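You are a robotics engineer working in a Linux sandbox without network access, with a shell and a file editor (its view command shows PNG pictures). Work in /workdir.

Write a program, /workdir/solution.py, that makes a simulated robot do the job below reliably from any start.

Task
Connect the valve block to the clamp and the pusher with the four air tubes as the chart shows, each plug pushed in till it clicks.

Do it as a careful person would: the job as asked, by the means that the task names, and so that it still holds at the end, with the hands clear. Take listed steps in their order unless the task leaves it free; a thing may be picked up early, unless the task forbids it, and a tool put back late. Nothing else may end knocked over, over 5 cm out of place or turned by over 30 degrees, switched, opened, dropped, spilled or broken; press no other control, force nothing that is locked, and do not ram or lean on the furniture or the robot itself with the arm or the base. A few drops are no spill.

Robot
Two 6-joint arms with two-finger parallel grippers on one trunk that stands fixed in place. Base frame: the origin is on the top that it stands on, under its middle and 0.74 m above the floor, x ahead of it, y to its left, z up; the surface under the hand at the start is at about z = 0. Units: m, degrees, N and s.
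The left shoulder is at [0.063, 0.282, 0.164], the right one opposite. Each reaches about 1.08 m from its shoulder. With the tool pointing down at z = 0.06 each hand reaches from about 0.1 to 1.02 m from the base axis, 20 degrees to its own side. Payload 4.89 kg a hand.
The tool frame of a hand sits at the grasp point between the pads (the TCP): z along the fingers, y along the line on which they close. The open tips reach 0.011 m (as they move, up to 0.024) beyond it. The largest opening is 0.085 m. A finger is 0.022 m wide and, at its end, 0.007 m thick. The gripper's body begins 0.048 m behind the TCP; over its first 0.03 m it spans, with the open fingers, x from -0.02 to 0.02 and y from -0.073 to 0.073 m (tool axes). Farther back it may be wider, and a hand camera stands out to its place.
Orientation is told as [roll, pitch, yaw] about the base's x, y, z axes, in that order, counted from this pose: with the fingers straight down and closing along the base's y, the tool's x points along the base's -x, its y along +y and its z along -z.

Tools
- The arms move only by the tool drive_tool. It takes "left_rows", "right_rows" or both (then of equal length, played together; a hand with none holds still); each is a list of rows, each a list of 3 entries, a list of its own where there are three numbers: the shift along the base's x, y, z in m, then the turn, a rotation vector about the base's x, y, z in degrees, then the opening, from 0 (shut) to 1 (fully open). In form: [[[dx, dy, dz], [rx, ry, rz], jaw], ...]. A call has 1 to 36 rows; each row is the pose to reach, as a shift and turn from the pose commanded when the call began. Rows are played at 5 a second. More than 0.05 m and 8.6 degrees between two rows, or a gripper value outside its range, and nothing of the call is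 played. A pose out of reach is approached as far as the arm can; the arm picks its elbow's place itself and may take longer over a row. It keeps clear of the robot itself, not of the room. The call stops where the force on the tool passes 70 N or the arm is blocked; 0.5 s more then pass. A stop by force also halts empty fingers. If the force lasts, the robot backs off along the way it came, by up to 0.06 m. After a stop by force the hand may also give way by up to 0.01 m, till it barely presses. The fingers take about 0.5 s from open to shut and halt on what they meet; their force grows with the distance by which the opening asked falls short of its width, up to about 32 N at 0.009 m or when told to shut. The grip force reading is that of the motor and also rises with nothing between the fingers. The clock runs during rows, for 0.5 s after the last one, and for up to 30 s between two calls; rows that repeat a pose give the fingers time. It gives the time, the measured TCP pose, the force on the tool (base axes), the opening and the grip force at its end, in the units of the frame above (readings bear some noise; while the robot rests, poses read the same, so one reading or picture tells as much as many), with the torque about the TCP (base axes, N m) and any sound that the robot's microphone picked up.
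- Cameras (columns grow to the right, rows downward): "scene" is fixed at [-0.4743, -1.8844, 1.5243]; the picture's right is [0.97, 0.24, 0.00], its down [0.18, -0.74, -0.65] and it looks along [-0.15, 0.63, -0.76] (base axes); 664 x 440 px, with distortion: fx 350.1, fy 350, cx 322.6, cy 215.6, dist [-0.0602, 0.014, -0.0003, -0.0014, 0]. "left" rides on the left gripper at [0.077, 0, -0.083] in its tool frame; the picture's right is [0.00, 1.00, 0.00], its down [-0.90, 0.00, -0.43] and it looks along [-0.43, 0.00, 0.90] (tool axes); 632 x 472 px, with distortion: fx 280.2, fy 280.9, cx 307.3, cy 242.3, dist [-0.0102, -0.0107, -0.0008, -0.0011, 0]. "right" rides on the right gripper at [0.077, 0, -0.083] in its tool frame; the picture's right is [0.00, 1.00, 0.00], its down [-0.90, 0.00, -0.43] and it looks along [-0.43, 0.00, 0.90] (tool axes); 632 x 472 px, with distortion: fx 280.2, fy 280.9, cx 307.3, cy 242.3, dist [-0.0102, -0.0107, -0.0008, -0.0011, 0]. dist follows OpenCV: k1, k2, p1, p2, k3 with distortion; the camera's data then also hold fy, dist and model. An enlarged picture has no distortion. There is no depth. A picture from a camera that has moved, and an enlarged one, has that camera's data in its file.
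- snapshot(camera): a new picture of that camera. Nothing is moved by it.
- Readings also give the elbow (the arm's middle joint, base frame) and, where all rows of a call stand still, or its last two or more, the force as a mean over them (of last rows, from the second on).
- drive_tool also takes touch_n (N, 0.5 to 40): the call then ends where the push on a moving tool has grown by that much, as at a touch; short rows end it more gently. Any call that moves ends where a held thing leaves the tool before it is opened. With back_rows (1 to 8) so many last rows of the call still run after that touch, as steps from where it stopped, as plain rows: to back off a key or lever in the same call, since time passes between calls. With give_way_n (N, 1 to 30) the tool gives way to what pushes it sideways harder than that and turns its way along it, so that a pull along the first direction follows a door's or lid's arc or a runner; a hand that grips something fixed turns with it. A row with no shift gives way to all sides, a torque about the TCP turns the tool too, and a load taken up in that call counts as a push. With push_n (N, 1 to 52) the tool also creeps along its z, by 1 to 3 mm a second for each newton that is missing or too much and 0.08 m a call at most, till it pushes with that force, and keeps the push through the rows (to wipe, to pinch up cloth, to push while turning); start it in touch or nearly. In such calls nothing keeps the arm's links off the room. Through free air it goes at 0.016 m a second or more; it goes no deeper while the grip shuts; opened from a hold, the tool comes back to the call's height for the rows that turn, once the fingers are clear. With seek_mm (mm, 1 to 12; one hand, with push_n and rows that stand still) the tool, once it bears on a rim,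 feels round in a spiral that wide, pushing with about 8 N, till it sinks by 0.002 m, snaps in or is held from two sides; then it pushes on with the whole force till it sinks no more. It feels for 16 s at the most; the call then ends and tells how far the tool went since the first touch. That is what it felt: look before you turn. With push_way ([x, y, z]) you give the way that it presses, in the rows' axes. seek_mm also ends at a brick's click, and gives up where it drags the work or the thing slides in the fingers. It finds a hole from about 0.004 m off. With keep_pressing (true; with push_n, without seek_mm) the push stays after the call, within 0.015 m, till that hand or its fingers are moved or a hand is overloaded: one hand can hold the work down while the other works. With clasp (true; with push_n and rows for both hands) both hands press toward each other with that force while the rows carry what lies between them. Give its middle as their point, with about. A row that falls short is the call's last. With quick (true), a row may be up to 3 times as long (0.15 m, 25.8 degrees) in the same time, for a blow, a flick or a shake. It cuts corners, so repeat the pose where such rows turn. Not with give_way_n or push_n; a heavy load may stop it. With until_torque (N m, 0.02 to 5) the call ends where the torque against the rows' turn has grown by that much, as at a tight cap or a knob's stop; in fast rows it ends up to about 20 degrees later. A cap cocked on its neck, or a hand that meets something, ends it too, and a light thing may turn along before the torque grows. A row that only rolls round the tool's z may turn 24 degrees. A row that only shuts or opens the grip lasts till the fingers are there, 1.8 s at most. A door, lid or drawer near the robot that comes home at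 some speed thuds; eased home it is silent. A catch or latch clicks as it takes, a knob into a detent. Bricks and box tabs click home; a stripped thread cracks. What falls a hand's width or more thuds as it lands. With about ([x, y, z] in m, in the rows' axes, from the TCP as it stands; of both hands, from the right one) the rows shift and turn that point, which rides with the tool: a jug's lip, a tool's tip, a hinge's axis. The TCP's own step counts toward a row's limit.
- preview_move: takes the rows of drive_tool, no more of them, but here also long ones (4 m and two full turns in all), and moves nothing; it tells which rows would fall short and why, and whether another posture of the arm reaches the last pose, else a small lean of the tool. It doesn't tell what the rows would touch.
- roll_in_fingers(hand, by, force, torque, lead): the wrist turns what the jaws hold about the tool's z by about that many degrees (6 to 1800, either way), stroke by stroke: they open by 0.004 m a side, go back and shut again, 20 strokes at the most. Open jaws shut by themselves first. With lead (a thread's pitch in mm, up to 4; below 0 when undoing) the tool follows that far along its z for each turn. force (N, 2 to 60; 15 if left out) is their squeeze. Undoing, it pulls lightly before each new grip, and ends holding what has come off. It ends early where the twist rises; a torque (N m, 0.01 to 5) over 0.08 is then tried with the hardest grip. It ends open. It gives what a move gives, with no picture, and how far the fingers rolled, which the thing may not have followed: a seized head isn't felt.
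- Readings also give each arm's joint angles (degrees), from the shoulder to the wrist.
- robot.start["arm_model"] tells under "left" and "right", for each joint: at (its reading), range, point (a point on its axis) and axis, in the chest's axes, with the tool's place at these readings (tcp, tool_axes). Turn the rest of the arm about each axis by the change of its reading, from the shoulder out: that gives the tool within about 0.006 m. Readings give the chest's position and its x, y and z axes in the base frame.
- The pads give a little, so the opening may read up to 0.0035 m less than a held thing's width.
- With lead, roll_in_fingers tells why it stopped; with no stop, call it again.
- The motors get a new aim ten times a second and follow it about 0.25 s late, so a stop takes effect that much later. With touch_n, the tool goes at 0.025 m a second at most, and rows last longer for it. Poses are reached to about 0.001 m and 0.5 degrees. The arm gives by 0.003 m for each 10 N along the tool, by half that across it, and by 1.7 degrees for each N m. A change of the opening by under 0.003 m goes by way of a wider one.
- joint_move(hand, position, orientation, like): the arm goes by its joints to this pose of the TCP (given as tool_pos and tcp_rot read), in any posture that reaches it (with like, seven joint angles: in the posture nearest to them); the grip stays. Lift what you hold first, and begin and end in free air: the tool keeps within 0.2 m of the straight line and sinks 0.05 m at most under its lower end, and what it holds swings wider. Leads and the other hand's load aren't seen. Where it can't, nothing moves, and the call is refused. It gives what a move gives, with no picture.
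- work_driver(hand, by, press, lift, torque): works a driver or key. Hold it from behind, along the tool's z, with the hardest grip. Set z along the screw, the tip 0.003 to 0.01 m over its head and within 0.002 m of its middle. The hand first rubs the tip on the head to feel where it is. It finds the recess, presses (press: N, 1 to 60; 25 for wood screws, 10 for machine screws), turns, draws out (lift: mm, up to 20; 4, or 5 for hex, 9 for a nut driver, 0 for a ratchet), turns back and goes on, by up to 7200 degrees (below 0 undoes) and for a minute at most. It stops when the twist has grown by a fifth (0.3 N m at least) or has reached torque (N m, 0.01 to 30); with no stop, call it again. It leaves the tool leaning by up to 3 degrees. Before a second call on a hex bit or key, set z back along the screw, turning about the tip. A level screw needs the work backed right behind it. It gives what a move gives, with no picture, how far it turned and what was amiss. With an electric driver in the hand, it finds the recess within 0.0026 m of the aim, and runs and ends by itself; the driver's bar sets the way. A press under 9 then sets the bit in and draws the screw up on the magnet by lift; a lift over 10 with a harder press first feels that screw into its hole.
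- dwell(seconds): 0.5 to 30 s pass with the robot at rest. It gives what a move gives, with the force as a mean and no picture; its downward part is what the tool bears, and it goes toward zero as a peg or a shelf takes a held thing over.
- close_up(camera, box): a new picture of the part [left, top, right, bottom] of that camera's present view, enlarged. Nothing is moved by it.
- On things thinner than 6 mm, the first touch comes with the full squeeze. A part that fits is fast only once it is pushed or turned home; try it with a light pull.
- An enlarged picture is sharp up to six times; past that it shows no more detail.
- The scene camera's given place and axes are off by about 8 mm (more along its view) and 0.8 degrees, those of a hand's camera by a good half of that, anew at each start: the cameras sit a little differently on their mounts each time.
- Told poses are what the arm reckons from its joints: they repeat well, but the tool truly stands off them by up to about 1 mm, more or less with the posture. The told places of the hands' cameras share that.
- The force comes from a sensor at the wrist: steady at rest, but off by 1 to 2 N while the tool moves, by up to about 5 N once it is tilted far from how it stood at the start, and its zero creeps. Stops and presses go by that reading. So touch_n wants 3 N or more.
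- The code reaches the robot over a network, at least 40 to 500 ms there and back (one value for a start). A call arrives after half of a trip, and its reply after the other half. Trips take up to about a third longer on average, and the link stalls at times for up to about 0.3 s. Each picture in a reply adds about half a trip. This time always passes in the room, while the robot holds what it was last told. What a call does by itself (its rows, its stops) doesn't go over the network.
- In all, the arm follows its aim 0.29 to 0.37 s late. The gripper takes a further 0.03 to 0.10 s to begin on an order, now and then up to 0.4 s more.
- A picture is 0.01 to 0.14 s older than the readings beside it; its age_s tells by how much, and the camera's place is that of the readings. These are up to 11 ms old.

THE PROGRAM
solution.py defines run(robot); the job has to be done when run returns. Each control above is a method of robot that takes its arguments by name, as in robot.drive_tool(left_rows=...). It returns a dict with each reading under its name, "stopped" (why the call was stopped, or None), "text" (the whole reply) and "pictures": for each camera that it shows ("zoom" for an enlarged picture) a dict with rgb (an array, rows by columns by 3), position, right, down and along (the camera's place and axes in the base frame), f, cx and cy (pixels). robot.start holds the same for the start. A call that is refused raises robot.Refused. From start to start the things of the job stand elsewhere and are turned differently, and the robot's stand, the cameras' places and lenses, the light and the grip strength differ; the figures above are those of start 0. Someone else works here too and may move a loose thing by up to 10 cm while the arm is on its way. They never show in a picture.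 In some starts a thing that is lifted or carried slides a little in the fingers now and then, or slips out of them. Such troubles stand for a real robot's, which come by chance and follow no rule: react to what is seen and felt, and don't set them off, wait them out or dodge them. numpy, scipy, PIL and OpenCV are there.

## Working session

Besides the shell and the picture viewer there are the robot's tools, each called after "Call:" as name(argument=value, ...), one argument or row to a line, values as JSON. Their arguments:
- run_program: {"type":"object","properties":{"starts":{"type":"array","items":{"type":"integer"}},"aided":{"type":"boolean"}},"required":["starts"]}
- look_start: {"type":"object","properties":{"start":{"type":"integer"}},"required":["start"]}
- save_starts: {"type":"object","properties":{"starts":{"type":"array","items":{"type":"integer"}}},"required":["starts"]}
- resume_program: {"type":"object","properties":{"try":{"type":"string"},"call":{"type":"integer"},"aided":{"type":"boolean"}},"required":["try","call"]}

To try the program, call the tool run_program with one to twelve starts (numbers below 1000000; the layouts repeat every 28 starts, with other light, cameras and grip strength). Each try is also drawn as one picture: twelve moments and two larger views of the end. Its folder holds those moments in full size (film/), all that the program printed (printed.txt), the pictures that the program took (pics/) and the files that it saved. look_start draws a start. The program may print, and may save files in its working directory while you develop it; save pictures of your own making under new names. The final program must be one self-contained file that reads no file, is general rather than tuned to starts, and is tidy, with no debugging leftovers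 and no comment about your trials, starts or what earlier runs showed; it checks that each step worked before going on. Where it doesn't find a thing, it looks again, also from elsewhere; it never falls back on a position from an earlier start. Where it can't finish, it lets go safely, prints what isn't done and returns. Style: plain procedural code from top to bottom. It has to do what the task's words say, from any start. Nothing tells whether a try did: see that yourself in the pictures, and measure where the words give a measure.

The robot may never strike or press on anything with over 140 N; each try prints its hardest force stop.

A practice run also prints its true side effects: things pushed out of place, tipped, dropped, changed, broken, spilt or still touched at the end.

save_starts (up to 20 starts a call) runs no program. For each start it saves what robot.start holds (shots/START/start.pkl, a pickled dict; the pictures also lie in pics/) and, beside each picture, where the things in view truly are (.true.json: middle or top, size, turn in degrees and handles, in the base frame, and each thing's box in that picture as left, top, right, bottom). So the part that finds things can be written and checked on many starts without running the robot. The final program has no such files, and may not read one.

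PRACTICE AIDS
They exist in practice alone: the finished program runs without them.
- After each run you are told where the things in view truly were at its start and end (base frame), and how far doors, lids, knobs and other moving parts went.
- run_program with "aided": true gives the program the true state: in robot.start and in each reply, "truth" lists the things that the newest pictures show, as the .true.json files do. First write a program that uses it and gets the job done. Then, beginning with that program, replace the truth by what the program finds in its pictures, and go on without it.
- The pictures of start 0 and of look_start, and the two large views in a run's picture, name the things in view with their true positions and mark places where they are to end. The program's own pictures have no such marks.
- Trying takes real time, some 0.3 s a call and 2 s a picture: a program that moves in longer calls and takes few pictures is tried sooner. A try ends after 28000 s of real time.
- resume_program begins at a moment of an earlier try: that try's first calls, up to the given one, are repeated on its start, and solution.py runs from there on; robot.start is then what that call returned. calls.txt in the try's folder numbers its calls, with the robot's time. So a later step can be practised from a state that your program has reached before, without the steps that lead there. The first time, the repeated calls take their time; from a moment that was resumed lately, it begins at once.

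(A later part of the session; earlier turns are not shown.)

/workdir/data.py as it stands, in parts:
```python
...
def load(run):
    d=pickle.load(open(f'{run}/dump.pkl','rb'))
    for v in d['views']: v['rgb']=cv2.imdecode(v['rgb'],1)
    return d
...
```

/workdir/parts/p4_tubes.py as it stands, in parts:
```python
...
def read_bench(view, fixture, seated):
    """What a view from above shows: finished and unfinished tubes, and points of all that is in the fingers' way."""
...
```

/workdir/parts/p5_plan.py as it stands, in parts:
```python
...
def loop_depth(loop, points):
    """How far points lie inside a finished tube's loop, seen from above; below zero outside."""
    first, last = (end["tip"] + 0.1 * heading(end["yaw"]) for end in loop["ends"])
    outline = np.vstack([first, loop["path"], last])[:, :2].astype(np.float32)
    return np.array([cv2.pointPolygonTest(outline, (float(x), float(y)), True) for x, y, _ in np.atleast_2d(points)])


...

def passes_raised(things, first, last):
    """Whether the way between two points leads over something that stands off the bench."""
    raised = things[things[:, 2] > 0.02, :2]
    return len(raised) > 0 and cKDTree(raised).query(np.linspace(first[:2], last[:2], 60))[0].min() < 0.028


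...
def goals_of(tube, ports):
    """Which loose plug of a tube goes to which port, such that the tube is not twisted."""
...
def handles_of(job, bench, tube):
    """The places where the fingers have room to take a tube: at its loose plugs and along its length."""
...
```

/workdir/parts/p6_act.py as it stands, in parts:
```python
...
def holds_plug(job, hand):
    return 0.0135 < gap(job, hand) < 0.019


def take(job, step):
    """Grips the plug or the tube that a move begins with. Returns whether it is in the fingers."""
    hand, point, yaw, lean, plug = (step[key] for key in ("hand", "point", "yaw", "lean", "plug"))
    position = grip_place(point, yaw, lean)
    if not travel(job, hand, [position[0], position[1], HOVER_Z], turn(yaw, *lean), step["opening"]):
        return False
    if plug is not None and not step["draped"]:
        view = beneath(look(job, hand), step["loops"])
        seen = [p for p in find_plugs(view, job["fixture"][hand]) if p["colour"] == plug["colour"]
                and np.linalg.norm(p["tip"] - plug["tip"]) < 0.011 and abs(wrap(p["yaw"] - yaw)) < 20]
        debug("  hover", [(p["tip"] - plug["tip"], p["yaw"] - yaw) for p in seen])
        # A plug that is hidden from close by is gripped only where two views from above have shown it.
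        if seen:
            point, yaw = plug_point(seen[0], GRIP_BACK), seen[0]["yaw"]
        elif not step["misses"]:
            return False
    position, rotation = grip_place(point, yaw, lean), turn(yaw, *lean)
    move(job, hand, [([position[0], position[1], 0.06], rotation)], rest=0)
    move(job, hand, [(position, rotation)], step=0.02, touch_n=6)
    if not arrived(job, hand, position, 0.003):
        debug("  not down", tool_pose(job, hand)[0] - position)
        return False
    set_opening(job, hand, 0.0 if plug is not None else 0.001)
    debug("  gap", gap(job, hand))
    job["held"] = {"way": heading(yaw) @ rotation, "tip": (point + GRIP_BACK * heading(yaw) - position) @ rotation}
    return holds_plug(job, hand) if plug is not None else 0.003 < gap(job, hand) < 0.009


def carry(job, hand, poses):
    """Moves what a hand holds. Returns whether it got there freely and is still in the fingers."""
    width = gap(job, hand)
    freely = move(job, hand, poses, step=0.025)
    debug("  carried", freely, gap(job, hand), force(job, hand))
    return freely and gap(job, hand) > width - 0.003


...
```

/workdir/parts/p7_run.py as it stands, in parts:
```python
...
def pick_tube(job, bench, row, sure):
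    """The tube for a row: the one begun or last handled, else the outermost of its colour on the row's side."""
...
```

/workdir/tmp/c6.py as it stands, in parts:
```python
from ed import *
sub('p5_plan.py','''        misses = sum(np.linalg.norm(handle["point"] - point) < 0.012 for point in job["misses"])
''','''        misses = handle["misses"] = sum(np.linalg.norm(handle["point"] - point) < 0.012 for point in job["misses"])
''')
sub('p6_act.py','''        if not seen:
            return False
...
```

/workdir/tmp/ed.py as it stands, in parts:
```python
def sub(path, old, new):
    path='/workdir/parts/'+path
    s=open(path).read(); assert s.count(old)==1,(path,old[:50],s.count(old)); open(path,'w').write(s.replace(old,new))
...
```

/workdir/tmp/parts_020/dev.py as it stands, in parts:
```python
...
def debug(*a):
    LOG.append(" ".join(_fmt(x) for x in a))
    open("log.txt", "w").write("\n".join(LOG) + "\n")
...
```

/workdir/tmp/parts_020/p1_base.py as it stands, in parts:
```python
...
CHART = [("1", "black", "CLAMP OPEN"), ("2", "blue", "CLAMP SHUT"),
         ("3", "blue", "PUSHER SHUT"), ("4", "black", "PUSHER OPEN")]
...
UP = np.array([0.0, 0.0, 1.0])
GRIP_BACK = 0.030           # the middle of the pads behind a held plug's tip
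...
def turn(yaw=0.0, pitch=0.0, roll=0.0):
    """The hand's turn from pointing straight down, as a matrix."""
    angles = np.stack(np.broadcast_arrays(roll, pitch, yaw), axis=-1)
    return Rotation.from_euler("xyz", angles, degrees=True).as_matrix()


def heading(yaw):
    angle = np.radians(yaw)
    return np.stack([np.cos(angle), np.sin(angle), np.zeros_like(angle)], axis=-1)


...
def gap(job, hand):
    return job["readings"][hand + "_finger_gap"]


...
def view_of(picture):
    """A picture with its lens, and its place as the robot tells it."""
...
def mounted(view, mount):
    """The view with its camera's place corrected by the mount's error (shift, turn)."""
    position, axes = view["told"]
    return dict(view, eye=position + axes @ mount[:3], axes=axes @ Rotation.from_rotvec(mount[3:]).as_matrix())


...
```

Call:
run_program(
  starts=[560,565,566,567,568,569,572,574,575,576,578,581],
)

```text
start 560: the program ran to its end; ended at 333 s after 205 calls; force stops 0; side effects: none; picture: runs/023_start560/film.png
truly, at the start (base frame, m): blue tube plug middle [0.328, -0.067, 0.007], turned -62.0 degrees; blue tube plug middle [0.296, -0.198, 0.007], turned -108.0 degrees; black tube plug middle [0.305, -0.145, 0.007], turned -93.0 degrees; black tube plug middle [0.322, 0.009, 0.007], turned -97.0 degrees; tubing chart middle [0.66, 0.028, 0.133], turned -87.0 degrees; parts bin middle [0.65, -0.45, 0.063], turned -93.0 degrees
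truly, at the end (base frame, m): blue air tube middle [0.314, 0.136, 0.042]; blue tube plug middle [0.394, 0.055, 0.05], turned -90.0 degrees; blue tube plug middle [0.394, 0.22, 0.05], turned -91.0 degrees; blue air tube middle [0.314, -0.077, 0.045]; blue tube plug middle [0.394, -0.16, 0.05], turned -90.0 degrees; blue tube plug middle [0.394, 0.005, 0.05], turned -90.0 degrees; black air tube middle [0.32, 0.202, 0.045]; black tube plug middle [0.394, 0.105, 0.05], turned -90.0 degrees; black tube plug middle [0.394, 0.3, 0.05], turned -90.0 degrees; black air tube middle [0.32, -0.141, 0.043]; black tube plug middle [0.395, -0.24, 0.05], turned -90.0 degrees; black tube plug middle [0.394, -0.045, 0.05], turned -90.0 degrees
Port 1 to CLAMP OPEN with a black tube: connected.
Port 2 to CLAMP SHUT with a blue tube: connected.
Port 3 to PUSHER SHUT with a blue tube: connected.
Port 4 to PUSHER OPEN with a black tube: connected.

start 565: the program ran to its end; ended at 270 s after 172 calls; force stops 0; side effects: none; picture: runs/023_start565/film.png
truly, at the start (base frame, m): blue tube plug middle [0.324, 0.089, 0.007], turned -72.0 degrees; blue air tube middle [0.28, -0.361, 0.003]; blue tube plug middle [0.379, -0.418, 0.007], turned -75.0 degrees; blue tube plug middle [0.338, -0.263, 0.007], turned -75.0 degrees; black tube plug middle [0.337, 0.446, 0.007], turned -121.0 degrees; black air tube middle [0.235, -0.049, 0.003]; black tube plug middle [0.33, 0.013, 0.007], turned -101.0 degrees; tubing chart middle [0.66, -0.029, 0.133], turned -87.0 degrees; parts bin middle [0.65, -0.45, 0.063], turned -93.0 degrees
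truly, at the end (base frame, m): blue air tube middle [0.314, 0.137, 0.042]; blue tube plug middle [0.394, 0.055, 0.05], turned -90.0 degrees; blue tube plug middle [0.394, 0.22, 0.05], turned -90.0 degrees; blue air tube middle [0.314, -0.078, 0.044]; blue tube plug middle [0.394, -0.16, 0.05], turned -90.0 degrees; blue tube plug middle [0.395, 0.005, 0.05], turned -90.0 degrees; black air tube middle [0.32, 0.202, 0.045]; black tube plug middle [0.394, 0.105, 0.05], turned -90.0 degrees; black tube plug middle [0.394, 0.3, 0.05], turned -90.0 degrees; black air tube middle [0.32, -0.142, 0.041]; black tube plug middle [0.394, -0.24, 0.05], turned -90.0 degrees; black tube plug middle [0.394, -0.045, 0.05], turned -90.0 degrees
Port 1 to CLAMP OPEN with a black tube: connected.
Port 2 to CLAMP SHUT with a blue tube: connected.
Port 3 to PUSHER SHUT with a blue tube: connected.
Port 4 to PUSHER OPEN with a black tube: connected.

start 566: the program ran to its end; ended at 288 s after 170 calls; force stops 0; side effects: none; picture: runs/023_start566/film.png
truly, at the start (base frame, m): blue air tube middle [0.247, 0.13, 0.003]; blue tube plug middle [0.328, 0.049, 0.007], turned -90.0 degrees; blue tube plug middle [0.329, 0.209, 0.007], turned -90.0 degrees; blue air tube middle [0.284, -0.315, 0.003]; blue tube plug middle [0.382, -0.374, 0.007], turned -76.0 degrees; blue tube plug middle [0.344, -0.218, 0.007], turned -76.0 degrees; black air tube middle [0.253, 0.346, 0.003]; black tube plug middle [0.347, 0.281, 0.007], turned -80.0 degrees; black tube plug middle [0.319, 0.439, 0.007], turned -80.0 degrees; black air tube middle [0.214, -0.096, 0.003]; black tube plug middle [0.305, -0.165, 0.007], turned -82.0 degrees; black tube plug middle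 [0.284, -0.006, 0.007], turned -82.0 degrees; tubing chart middle [0.646, -0.014, 0.133], turned -96.0 degrees; parts bin middle [0.65, -0.45, 0.063], turned -93.0 degrees
truly, at the end (base frame, m): blue air tube middle [0.315, 0.136, 0.04]; blue tube plug middle [0.394, 0.055, 0.05], turned -90.0 degrees; blue tube plug middle [0.394, 0.22, 0.05], turned -90.0 degrees; blue air tube middle [0.314, -0.079, 0.045]; blue tube plug middle [0.394, -0.16, 0.05], turned -90.0 degrees; blue tube plug middle [0.394, 0.005, 0.05], turned -90.0 degrees; black air tube middle [0.32, 0.202, 0.044]; black tube plug middle [0.394, 0.105, 0.05], turned -90.0 degrees; black tube plug middle [0.395, 0.3, 0.05], turned -90.0 degrees; black air tube middle [0.32, -0.143, 0.042]; black tube plug middle [0.394, -0.24, 0.05], turned -90.0 degrees; black tube plug middle [0.394, -0.045, 0.05], turned -90.0 degrees
Port 1 to CLAMP OPEN with a black tube: connected.
Port 2 to CLAMP SHUT with a blue tube: connected.
Port 3 to PUSHER SHUT with a blue tube: connected.
Port 4 to PUSHER OPEN with a black tube: connected.

start 567: the program ran to its end; ended at 301 s after 181 calls; force stops 0; side effects: none; picture: runs/023_start567/film.png
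truly, at the start (base frame, m): blue air tube middle [0.226, 0.102, 0.003]; blue tube plug middle [0.296, 0.01, 0.007], turned -99.0 degrees; blue tube plug middle [0.316, 0.164, 0.007], turned -103.0 degrees; blue air tube middle [0.204, -0.218, 0.003]; blue tube plug middle [0.254, -0.321, 0.007], turned -110.0 degrees; blue tube plug middle [0.308, -0.17, 0.007], turned -110.0 degrees; black air tube middle [0.245, 0.359, 0.003]; black tube plug middle [0.354, 0.326, 0.007], turned -62.0 degrees; black tube plug middle [0.278, 0.467, 0.007], turned -62.0 degrees; black air tube middle [0.211, -0.024, 0.006]; black tube plug middle [0.3, -0.094, 0.007], turned -83.0 degrees; black tube plug middle [0.284, 0.062, 0.008], turned -85.0 degrees; tubing chart middle [0.641, 0.172, 0.133], turned -87.0 degrees
truly, at the end (base frame, m): blue air tube middle [0.314, 0.188, 0.042]; blue tube plug middle [0.394, 0.105, 0.05], turned -90.0 degrees; blue tube plug middle [0.394, 0.27, 0.05], turned -90.0 degrees; blue air tube middle [0.314, -0.029, 0.045]; blue tube plug middle [0.394, -0.11, 0.05], turned -89.0 degrees; blue tube plug middle [0.394, 0.055, 0.05], turned -90.0 degrees; black air tube middle [0.32, 0.252, 0.045]; black tube plug middle [0.394, 0.155, 0.05], turned -90.0 degrees; black tube plug middle [0.394, 0.35, 0.05], turned -90.0 degrees; black air tube middle [0.32, -0.091, 0.043]; black tube plug middle [0.394, -0.19, 0.05], turned -90.0 degrees; black tube plug middle [0.394, 0.005, 0.05], turned -89.0 degrees
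Port 1 to CLAMP OPEN with a black tube: connected.
Port 2 to CLAMP SHUT with a blue tube: connected.
Port 3 to PUSHER SHUT with a blue tube: connected.
Port 4 to PUSHER OPEN with a black tube: connected.

start 568: the program ran to its end; ended at 274 s after 186 calls; force stops 0; side effects: none; picture: runs/023_start568/film.png
truly, at the start (base frame, m): blue air tube middle [0.209, 0.139, 0.006]; blue tube plug middle [0.287, 0.047, 0.009], turned -98.0 degrees; blue tube plug middle [0.29, 0.224, 0.007], turned -88.0 degrees; blue air tube middle [0.218, -0.334, 0.003]; blue tube plug middle [0.311, -0.4, 0.007], turned -81.0 degrees; blue tube plug middle [0.286, -0.242, 0.007], turned -81.0 degrees; black air tube middle [0.225, 0.375, 0.003]; black tube plug middle [0.285, 0.278, 0.007], turned -104.0 degrees; black tube plug middle [0.323, 0.433, 0.007], turned -104.0 degrees; black air tube middle [0.253, 0.01, 0.003]; black tube plug middle [0.316, -0.085, 0.007], turned -102.0 degrees; black tube plug middle [0.348, 0.072, 0.007], turned -102.0 degrees; tubing chart middle [0.618, -0.025, 0.133], turned -90.0 degrees; parts bin middle [0.65, -0.45, 0.063], turned -93.0 degrees
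truly, at the end (base frame, m): blue air tube middle [0.314, 0.137, 0.041]; blue tube plug middle [0.394, 0.055, 0.05], turned -90.0 degrees; blue tube plug middle [0.394, 0.22, 0.05], turned -90.0 degrees; blue air tube middle [0.314, -0.077, 0.042]; blue tube plug middle [0.394, -0.16, 0.05], turned -90.0 degrees; blue tube plug middle [0.394, 0.005, 0.05], turned -90.0 degrees; black air tube middle [0.32, 0.202, 0.045]; black tube plug middle [0.394, 0.105, 0.05], turned -91.0 degrees; black tube plug middle [0.394, 0.3, 0.05], turned -90.0 degrees; black air tube middle [0.32, -0.142, 0.045]; black tube plug middle [0.394, -0.24, 0.05], turned -90.0 degrees; black tube plug middle [0.394, -0.045, 0.05], turned -90.0 degrees
Port 1 to CLAMP OPEN with a black tube: connected.
Port 2 to CLAMP SHUT with a blue tube: connected.
Port 3 to PUSHER SHUT with a blue tube: connected.
Port 4 to PUSHER OPEN with a black tube: connected.

start 569: the program ran to its end; ended at 271 s after 170 calls; force stops 0; side effects: none; picture: runs/023_start569/film.png
truly, at the start (base frame, m): blue air tube middle [0.251, 0.132, 0.003]; blue tube plug middle [0.325, 0.045, 0.007], turned -95.0 degrees; blue tube plug middle [0.339, 0.205, 0.007], turned -95.0 degrees; blue air tube middle [0.169, -0.304, 0.003]; blue tube plug middle [0.282, -0.319, 0.007], turned -53.0 degrees; blue tube plug middle [0.187, -0.191, 0.007], turned -53.0 degrees; black air tube middle [0.229, 0.346, 0.003]; black tube plug middle [0.301, 0.258, 0.007], turned -96.0 degrees; black tube plug middle [0.318, 0.417, 0.007], turned -96.0 degrees; black air tube middle [0.235, -0.072, 0.003]; black tube plug middle [0.305, -0.162, 0.007], turned -97.0 degrees; black tube plug middle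 [0.326, -0.004, 0.007], turned -98.0 degrees; tubing chart middle [0.651, 0.094, 0.133], turned -94.0 degrees; parts bin middle [0.65, -0.45, 0.063], turned -93.0 degrees
truly, at the end (base frame, m): blue air tube middle [0.314, 0.137, 0.042]; blue tube plug middle [0.394, 0.055, 0.05], turned -90.0 degrees; blue tube plug middle [0.395, 0.22, 0.05], turned -90.0 degrees; blue air tube middle [0.314, -0.077, 0.044]; blue tube plug middle [0.394, -0.16, 0.05], turned -90.0 degrees; blue tube plug middle [0.394, 0.005, 0.05], turned -90.0 degrees; black air tube middle [0.32, 0.202, 0.045]; black tube plug middle [0.394, 0.105, 0.05], turned -90.0 degrees; black tube plug middle [0.394, 0.3, 0.05], turned -90.0 degrees; black air tube middle [0.32, -0.141, 0.043]; black tube plug middle [0.394, -0.24, 0.05], turned -91.0 degrees; black tube plug middle [0.394, -0.045, 0.05], turned -90.0 degrees
Port 1 to CLAMP OPEN with a black tube: connected.
Port 2 to CLAMP SHUT with a blue tube: connected.
Port 3 to PUSHER SHUT with a blue tube: connected.
Port 4 to PUSHER OPEN with a black tube: connected.

start 572: the program ran to its end; ended at 286 s after 174 calls; force stops 0; side effects: none; picture: runs/023_start572/film.png
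truly, at the start (base frame, m): blue air tube middle [0.241, 0.153, 0.006]; blue tube plug middle [0.326, 0.081, 0.007], turned -85.0 degrees; blue tube plug middle [0.321, 0.23, 0.008], turned -92.0 degrees; black air tube middle [0.263, 0.235, 0.003]; black tube plug middle [0.345, 0.156, 0.007], turned -89.0 degrees; black tube plug middle [0.342, 0.316, 0.007], turned -89.0 degrees; black air tube middle [0.257, -0.064, 0.003]; black tube plug middle [0.341, -0.142, 0.007], turned -88.0 degrees; black tube plug middle [0.335, 0.018, 0.007], turned -88.0 degrees; parts bin middle [0.65, -0.45, 0.063], turned -93.0 degrees; tubing chart middle [0.621, 0.111, 0.133], turned -91.0 degrees
truly, at the end (base frame, m): blue air tube middle [0.314, 0.136, 0.046]; blue tube plug middle [0.394, 0.055, 0.05], turned -90.0 degrees; blue tube plug middle [0.394, 0.22, 0.05], turned -90.0 degrees; blue air tube middle [0.314, -0.077, 0.044]; blue tube plug middle [0.394, -0.16, 0.05], turned -90.0 degrees; blue tube plug middle [0.394, 0.005, 0.05], turned -90.0 degrees; black air tube middle [0.32, 0.202, 0.043]; black tube plug middle [0.394, 0.105, 0.05], turned -90.0 degrees; black tube plug middle [0.394, 0.3, 0.05], turned -90.0 degrees; black air tube middle [0.32, -0.143, 0.041]; black tube plug middle [0.394, -0.24, 0.05], turned -90.0 degrees; black tube plug middle [0.394, -0.045, 0.05], turned -90.0 degrees
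Port 1 to CLAMP OPEN with a black tube: connected.
Port 2 to CLAMP SHUT with a blue tube: connected.
Port 3 to PUSHER SHUT with a blue tube: connected.
Port 4 to PUSHER OPEN with a black tube: connected.

start 574: the program ran to its end; ended at 329 s after 198 calls; force stops 0; side effects: none; picture: runs/023_start574/film.png
truly, at the start (base frame, m): blue air tube middle [0.208, 0.043, 0.006]; blue tube plug middle [0.277, -0.049, 0.009], turned -99.0 degrees; blue tube plug middle [0.301, 0.114, 0.007], turned -95.0 degrees; blue air tube middle [0.178, -0.272, 0.003]; blue tube plug middle [0.274, -0.333, 0.007], turned -78.0 degrees; blue tube plug middle [0.241, -0.177, 0.007], turned -78.0 degrees; black air tube middle [0.232, 0.358, 0.003]; black tube plug middle [0.267, 0.249, 0.007], turned -118.0 degrees; black tube plug middle [0.341, 0.391, 0.007], turned -118.0 degrees; black air tube middle [0.275, -0.065, 0.003]; black tube plug middle [0.357, -0.144, 0.007], turned -89.0 degrees; black tube plug middle [0.355, 0.016, 0.007], turned -90.0 degrees; tubing chart middle [0.667, 0.131, 0.133], turned -90.0 degrees; parts bin middle [0.65, -0.45, 0.063], turned -93.0 degrees
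truly, at the end (base frame, m): blue air tube middle [0.313, 0.139, 0.043]; blue tube plug middle [0.393, 0.055, 0.05], turned -90.0 degrees; blue tube plug middle [0.394, 0.22, 0.05], turned -90.0 degrees; blue air tube middle [0.356, -0.052, 0.055]; blue tube plug middle [0.394, -0.159, 0.05], turned -93.0 degrees; blue tube plug middle [0.393, 0.005, 0.05], turned -90.0 degrees; black air tube middle [0.32, 0.202, 0.046]; black tube plug middle [0.394, 0.105, 0.05], turned -90.0 degrees; black tube plug middle [0.395, 0.3, 0.05], turned -90.0 degrees; black air tube middle [0.32, -0.142, 0.045]; black tube plug middle [0.394, -0.24, 0.05], turned -90.0 degrees; black tube plug middle [0.394, -0.045, 0.05], turned -90.0 degrees
Port 1 to CLAMP OPEN with a black tube: connected.
Port 2 to CLAMP SHUT with a blue tube: connected.
Port 3 to PUSHER SHUT with a blue tube: NOT DONE.
Port 4 to PUSHER OPEN with a black tube: connected.

start 575: the program ran to its end; ended at 365 s after 197 calls; force stops 0; side effects: none; picture: runs/023_start575/film.png
truly, at the start (base frame, m): blue air tube middle [0.221, 0.141, 0.006]; blue tube plug middle [0.293, 0.059, 0.008], turned -93.0 degrees; blue tube plug middle [0.312, 0.203, 0.007], turned -102.0 degrees; blue air tube middle [0.25, -0.29, 0.003]; blue tube plug middle [0.341, -0.358, 0.007], turned -82.0 degrees; blue tube plug middle [0.319, -0.199, 0.007], turned -82.0 degrees; black air tube middle [0.215, 0.348, 0.003]; black tube plug middle [0.284, 0.257, 0.007], turned -99.0 degrees; black air tube middle [0.226, 0.004, 0.003]; black tube plug middle [0.306, -0.077, 0.007], turned -89.0 degrees; black tube plug middle [0.307, 0.084, 0.007], turned -91.0 degrees; tubing chart middle [0.625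, -0.022, 0.133], turned -92.0 degrees
truly, at the end (base frame, m): blue air tube middle [0.314, 0.138, 0.043]; blue tube plug middle [0.394, 0.055, 0.05], turned -90.0 degrees; blue tube plug middle [0.394, 0.22, 0.05], turned -90.0 degrees; blue air tube middle [0.314, -0.077, 0.045]; blue tube plug middle [0.394, -0.16, 0.05], turned -90.0 degrees; blue tube plug middle [0.394, 0.005, 0.05], turned -90.0 degrees; black air tube middle [0.32, 0.201, 0.046]; black tube plug middle [0.394, 0.105, 0.05], turned -90.0 degrees; black tube plug middle [0.394, 0.3, 0.05], turned -90.0 degrees; black air tube middle [0.32, -0.143, 0.042]; black tube plug middle [0.394, -0.24, 0.05], turned -90.0 degrees; black tube plug middle [0.395, -0.045, 0.05], turned -90.0 degrees
Port 1 to CLAMP OPEN with a black tube: connected.
Port 2 to CLAMP SHUT with a blue tube: connected.
Port 3 to PUSHER SHUT with a blue tube: connected.
Port 4 to PUSHER OPEN with a black tube: connected.

start 576: the program ran to its end; ended at 317 s after 205 calls; force stops 0; side effects: none; picture: runs/023_start576/film.png
truly, at the start (base frame, m): blue air tube middle [0.211, 0.034, 0.003]; blue tube plug middle [0.319, -0.004, 0.007], turned -65.0 degrees; blue tube plug middle [0.251, 0.141, 0.007], turned -65.0 degrees; blue air tube middle [0.248, -0.307, 0.003]; blue tube plug middle [0.36, -0.328, 0.007], turned -56.0 degrees; black air tube middle [0.236, 0.364, 0.003]; black tube plug middle [0.342, 0.323, 0.007], turned -67.0 degrees; black tube plug middle [0.278, 0.469, 0.007], turned -67.0 degrees; black air tube middle [0.227, 0.007, 0.006]; black tube plug middle [0.277, -0.093, 0.007], turned -108.0 degrees; black tube plug middle [0.33, 0.049, 0.007], turned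 -113.0 degrees; tubing chart middle [0.634, 0.076, 0.133], turned -90.0 degrees; parts bin middle [0.65, -0.4, 0.063], turned -93.0 degrees
truly, at the end (base frame, m): blue air tube middle [0.314, 0.188, 0.04]; blue tube plug middle [0.394, 0.105, 0.049], turned -89.0 degrees; blue tube plug middle [0.394, 0.27, 0.05], turned -90.0 degrees; blue air tube middle [0.314, -0.032, 0.045]; blue tube plug middle [0.394, -0.11, 0.05], turned -89.0 degrees; blue tube plug middle [0.394, 0.055, 0.049], turned -91.0 degrees; black air tube middle [0.32, 0.251, 0.044]; black tube plug middle [0.394, 0.155, 0.05], turned -90.0 degrees; black tube plug middle [0.394, 0.35, 0.05], turned -90.0 degrees; black air tube middle [0.32, -0.091, 0.042]; black tube plug middle [0.394, -0.19, 0.05], turned -90.0 degrees; black tube plug middle [0.394, 0.005, 0.05], turned -90.0 degrees
Port 1 to CLAMP OPEN with a black tube: connected.
Port 2 to CLAMP SHUT with a blue tube: connected.
Port 3 to PUSHER SHUT with a blue tube: connected.
Port 4 to PUSHER OPEN with a black tube: connected.

start 578: the program ran to its end; ended at 250 s after 159 calls; force stops 0; side effects: none; picture: runs/023_start578/film.png
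truly, at the start (base frame, m): blue air tube middle [0.24, 0.135, 0.003]; blue tube plug middle [0.308, 0.043, 0.007], turned -99.0 degrees; blue tube plug middle [0.333, 0.201, 0.007], turned -99.0 degrees; blue air tube middle [0.144, -0.238, 0.003]; blue tube plug middle [0.238, -0.302, 0.007], turned -80.0 degrees; blue tube plug middle [0.209, -0.144, 0.007], turned -80.0 degrees; black air tube middle [0.228, 0.394, 0.003]; black tube plug middle [0.277, 0.291, 0.007], turned -110.0 degrees; black tube plug middle [0.332, 0.441, 0.007], turned -110.0 degrees; black air tube middle [0.264, -0.076, 0.003]; black tube plug middle [0.347, -0.154, 0.007], turned -89.0 degrees; black tube plug middle [0.343, 0.006, 0.007], turned -89.0 degrees; tubing chart middle [0.644, 0.095, 0.133], turned -91.0 degrees
truly, at the end (base frame, m): blue air tube middle [0.314, 0.137, 0.042]; blue tube plug middle [0.394, 0.055, 0.05], turned -90.0 degrees; blue tube plug middle [0.394, 0.22, 0.05], turned -90.0 degrees; blue air tube middle [0.314, -0.077, 0.046]; blue tube plug middle [0.394, -0.16, 0.05], turned -90.0 degrees; blue tube plug middle [0.394, 0.005, 0.05], turned -90.0 degrees; black air tube middle [0.319, 0.202, 0.045]; black tube plug middle [0.393, 0.105, 0.05], turned -90.0 degrees; black tube plug middle [0.394, 0.3, 0.05], turned -90.0 degrees; black air tube middle [0.32, -0.144, 0.043]; black tube plug middle [0.394, -0.24, 0.05], turned -90.0 degrees; black tube plug middle [0.394, -0.045, 0.05], turned -90.0 degrees
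Port 1 to CLAMP OPEN with a black tube: connected.
Port 2 to CLAMP SHUT with a blue tube: connected.
Port 3 to PUSHER SHUT with a blue tube: connected.
Port 4 to PUSHER OPEN with a black tube: connected.

start 581: the program ran to its end; ended at 284 s after 181 calls; force stops 0; side effects: none; picture: runs/023_start581/film.png
truly, at the start (base frame, m): blue tube plug middle [0.345, 0.192, 0.007], turned -119.0 degrees; black tube plug middle [0.333, 0.141, 0.007], turned -96.0 degrees; black tube plug middle [0.349, 0.298, 0.007], turned -97.0 degrees; black tube plug middle [0.344, -0.152, 0.007], turned -68.0 degrees; tubing chart middle [0.643, -0.047, 0.133], turned -92.0 degrees
truly, at the end (base frame, m): blue air tube middle [0.314, 0.138, 0.042]; blue tube plug middle [0.394, 0.055, 0.05], turned -90.0 degrees; blue tube plug middle [0.394, 0.22, 0.05], turned -90.0 degrees; blue air tube middle [0.314, -0.077, 0.042]; blue tube plug middle [0.394, -0.16, 0.05], turned -90.0 degrees; blue tube plug middle [0.394, 0.005, 0.05], turned -90.0 degrees; black air tube middle [0.32, 0.203, 0.045]; black tube plug middle [0.394, 0.105, 0.05], turned -90.0 degrees; black tube plug middle [0.394, 0.3, 0.05], turned -90.0 degrees; black air tube middle [0.32, -0.142, 0.045]; black tube plug middle [0.394, -0.24, 0.05], turned -90.0 degrees; black tube plug middle [0.394, -0.045, 0.05], turned -90.0 degrees
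Port 1 to CLAMP OPEN with a black tube: connected.
Port 2 to CLAMP SHUT with a blue tube: connected.
Port 3 to PUSHER SHUT with a blue tube: connected.
Port 4 to PUSHER OPEN with a black tube: connected.
```

View /workdir/runs/023_start574/film.png

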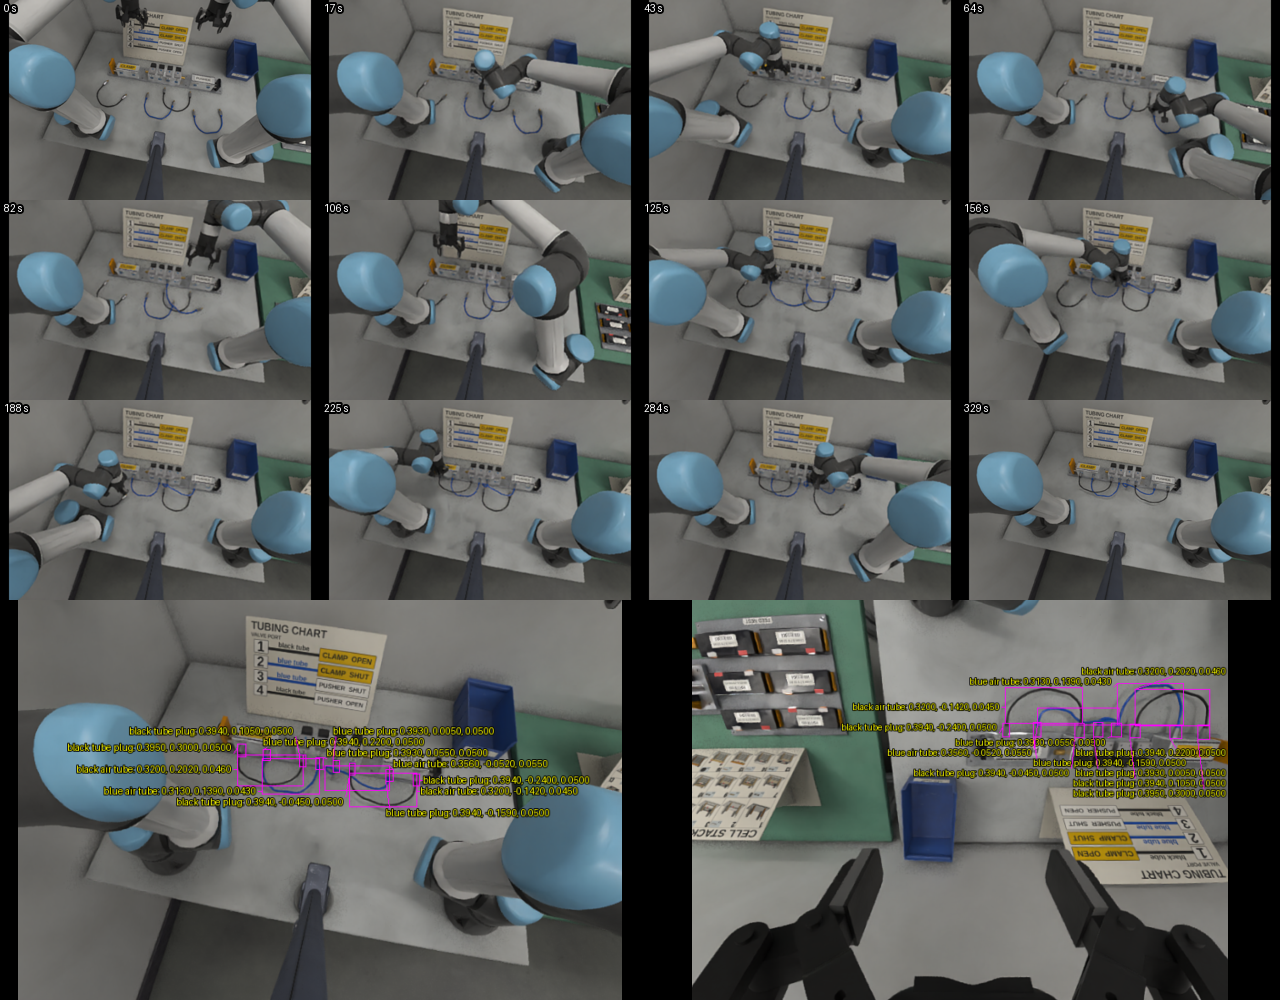

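```bash
cd /workdir && python3 - <<'E'
import json,glob
for k,f in enumerate(sorted(glob.glob('runs/023_start574/pics/*.json'))):
    j=json.load(open(f))
    if k>=15: print(f.split('/')[-1][:-5],[round(x,3) for x in j['position']],end='; ')
E
```

```text
047_left [0.278, -0.107, 0.238]; 051_right [0.341, -0.151, 0.377]; 054_right [0.341, -0.152, 0.377]; 057_right [0.16, -0.195, 0.169]; 064_zoom [0.289, 0.003, 0.151]; 072_right [0.341, -0.13, 0.378]; 075_right [0.228, -0.135, 0.169]; 082_zoom [0.288, -0.161, 0.15]; 090_right [0.34, 0.208, 0.377]; 095_left [0.22, 0.122, 0.167]; 102_zoom [0.289, 0.223, 0.15]; 109_left [0.34, 0.127, 0.377]; 111_left [0.302, 0.007, 0.377]; 115_left [0.252, 0.065, 0.167]; 121_zoom [0.289, 0.056, 0.151]; 125_zoom [0.292, 0.057, 0.15]; 128_zoom [0.292, 0.055, 0.148]; 141_left [0.341, 0.213, 0.377]; 145_left [0.196, 0.291, 0.168]; 150_zoom [0.288, 0.107, 0.151]; 157_left [0.339, 0.23, 0.376]; 161_left [0.252, 0.252, 0.167]; 166_zoom [0.289, 0.302, 0.151]; 173_left [0.34, -0.147, 0.377]; 175_left [0.301, -0.028, 0.377]; 179_right [0.371, -0.269, 0.417]; 181_right [0.271, -0.111, 0.307]; 183_right [0.34, 0.178, 0.407]; 196_right [0.341, -0.118, 0.377]; 199_right [0.152, -0.041, 0.169]; 204_zoom [0.288, -0.046, 0.151]; 211_right [0.34, -0.091, 0.377]; 214_right [0.23, -0.171, 0.169]; 220_zoom [0.288, -0.241, 0.151]; 226_right [0.33, 0.159, 0.357]; 229_right [0.33, -0.102, 0.357]; 231_right [0.331, -0.172, 0.358]; 233_right [0.332, -0.021, 0.357]; 
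```

```bash
cd /workdir && cat > tmp/pics.py <<'E'
import cv2,numpy as np,glob,sys
run,ns=sys.argv[1],sys.argv[2].split(','); cols=int(sys.argv[3]) if len(sys.argv)>3 else 3
ims=[]
for n in ns:
    f=glob.glob(f'runs/{run}/pics/{n}_*.png')[0]
    im=cv2.resize(cv2.imread(f),(632,472)); cv2.putText(im,n,(5,20),0,0.6,(0,255,255),2); ims.append(im)
while len(ims)%cols: ims.append(ims[0]*0)
cv2.imwrite('tmp/m.png',np.vstack([np.hstack(ims[i:i+cols]) for i in range(0,len(ims),cols)]))
E
python3 tmp/pics.py 023_start574 051,072,090,109,115,128,141,183,229 3
```

```text
(no output)
```

View /workdir/tmp/m.png

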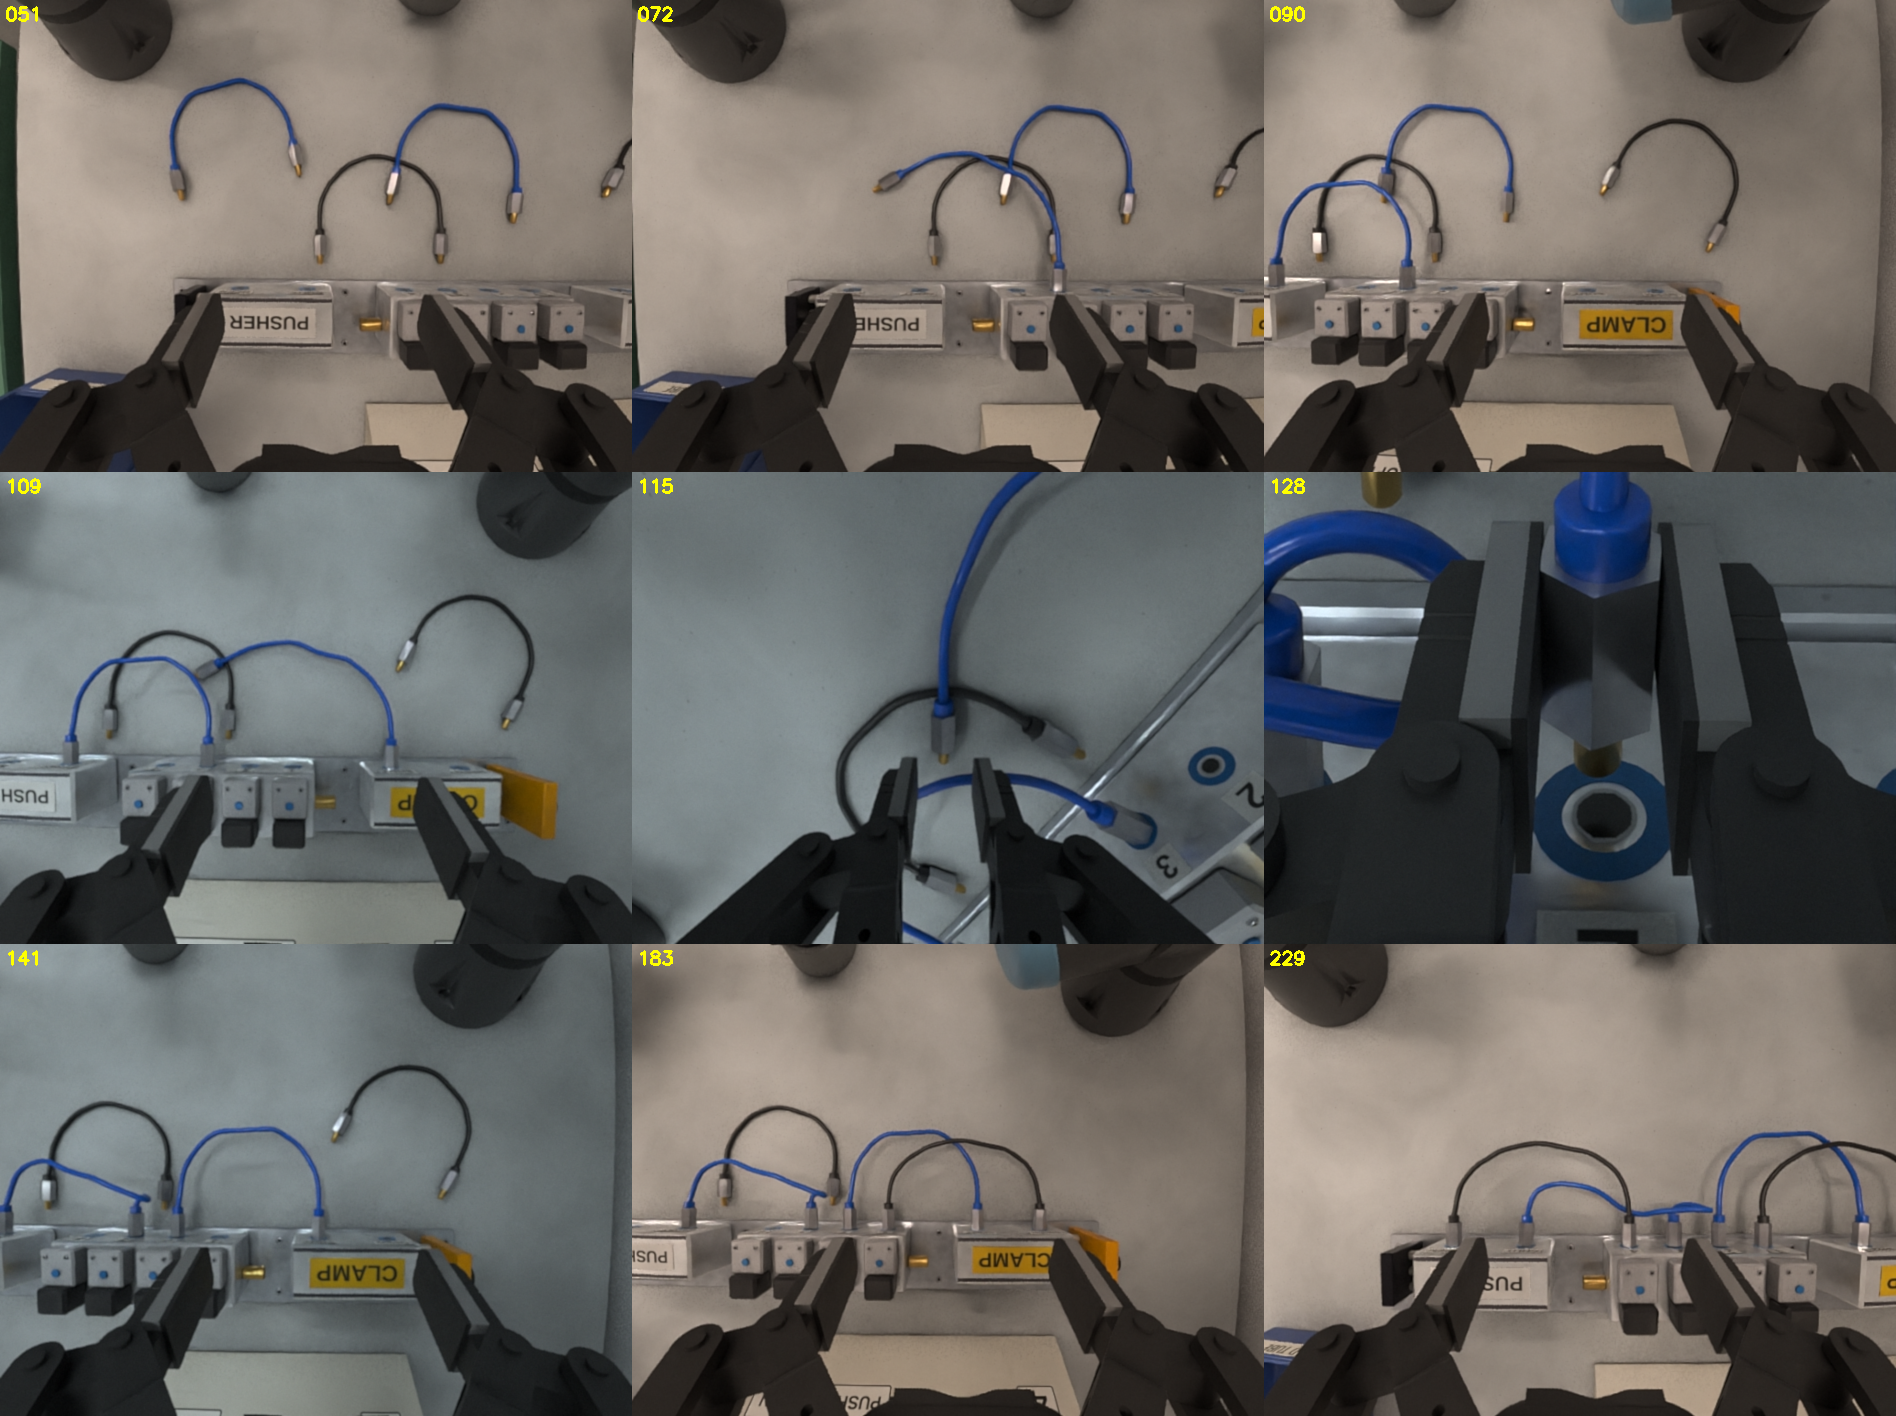

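```bash
cd /workdir && cp -r parts tmp/parts_023 && cat > tmp/c7.py <<'E'
from ed import *
sub('p5_plan.py','''def passes_raised(''','''def retreat_of(things, point, yaw):
    """How far a plug gripped at a point must be drawn back, so that its tip hooks nothing when it is lifted."""
    along, aside, _ = ((things[things[:, 2] > 0.02] - point) @ turn(yaw)).T
    return max(0.0, GRIP_BACK + 0.014 - along[(along > 0) & (abs(aside) < 0.014)].min(initial=1.0))


def passes_raised(''')
sub('p6_act.py','''    return holds_plug(job, hand) if plug is not None else 0.003 < gap(job, hand) < 0.009
''','''    if plug is None:
        return 0.003 < gap(job, hand) < 0.009
    retreat = retreat_of(step["things"], point, yaw)
    debug("  retreat", retreat)
    if retreat > 0 and holds_plug(job, hand):
        step["point"] = point - retreat * heading(yaw)
        carry(job, hand, [(position + 0.008 * UP, rotation), (position + step["point"] - point + 0.008 * UP, rotation)])
    return holds_plug(job, hand)
''')
E
PYTHONPATH=tmp python3 tmp/c7.py && python3 final.py && cat > tmp/e11.py <<'E'
import sys,time,json,glob; sys.path.insert(0,'.')
from data import *; from build import lib,draw
g=lib(); globals().update(g)
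np.set_printoptions(precision=3,suppress=True)
d=load('runs/018_start14'); job=dict(d['job'],hand='left',misses=[],shifts=0,spot=None)
job['seated']={"PUSHER SHUT":"blue","3":"blue","CLAMP SHUT":"blue"}
for n in ['111_left']:
    j=json.load(open(f'runs/023_start574/pics/{n}.json')); j['rgb']=cv2.imread(f'runs/023_start574/pics/{n}.png')[:,:,::-1]
    hand=n.split('_')[1]; v=mounted(view_of(j),np.zeros(6))
    b=dict(read_bench(v,job['fixture'][hand],job['seated']),reach=job['reach']); row=CHART[1]
    t=pick_tube(job,b,row,True)
    goals,hs=goals_of(t,(row[0],row[2])),handles_of(job,b,t)
    print(n,len(t['under']),len(t['over']),[(h['point'],h['yaw'],retreat_of(h['things'],h['point'],h['yaw']),[loop_depth(l,h['point']) for l in b['loops']]) for h in hs if h['plug']],len(hs))
E
python3 tmp/e11.py; sh mk.sh
```

```text
1222 lines
111_left 1 0 [(array([ 0.291, -0.001,  0.007]), np.float64(-62.936572612214036), np.float64(0.028170479721164154), [array([-0.019])])] 15
```

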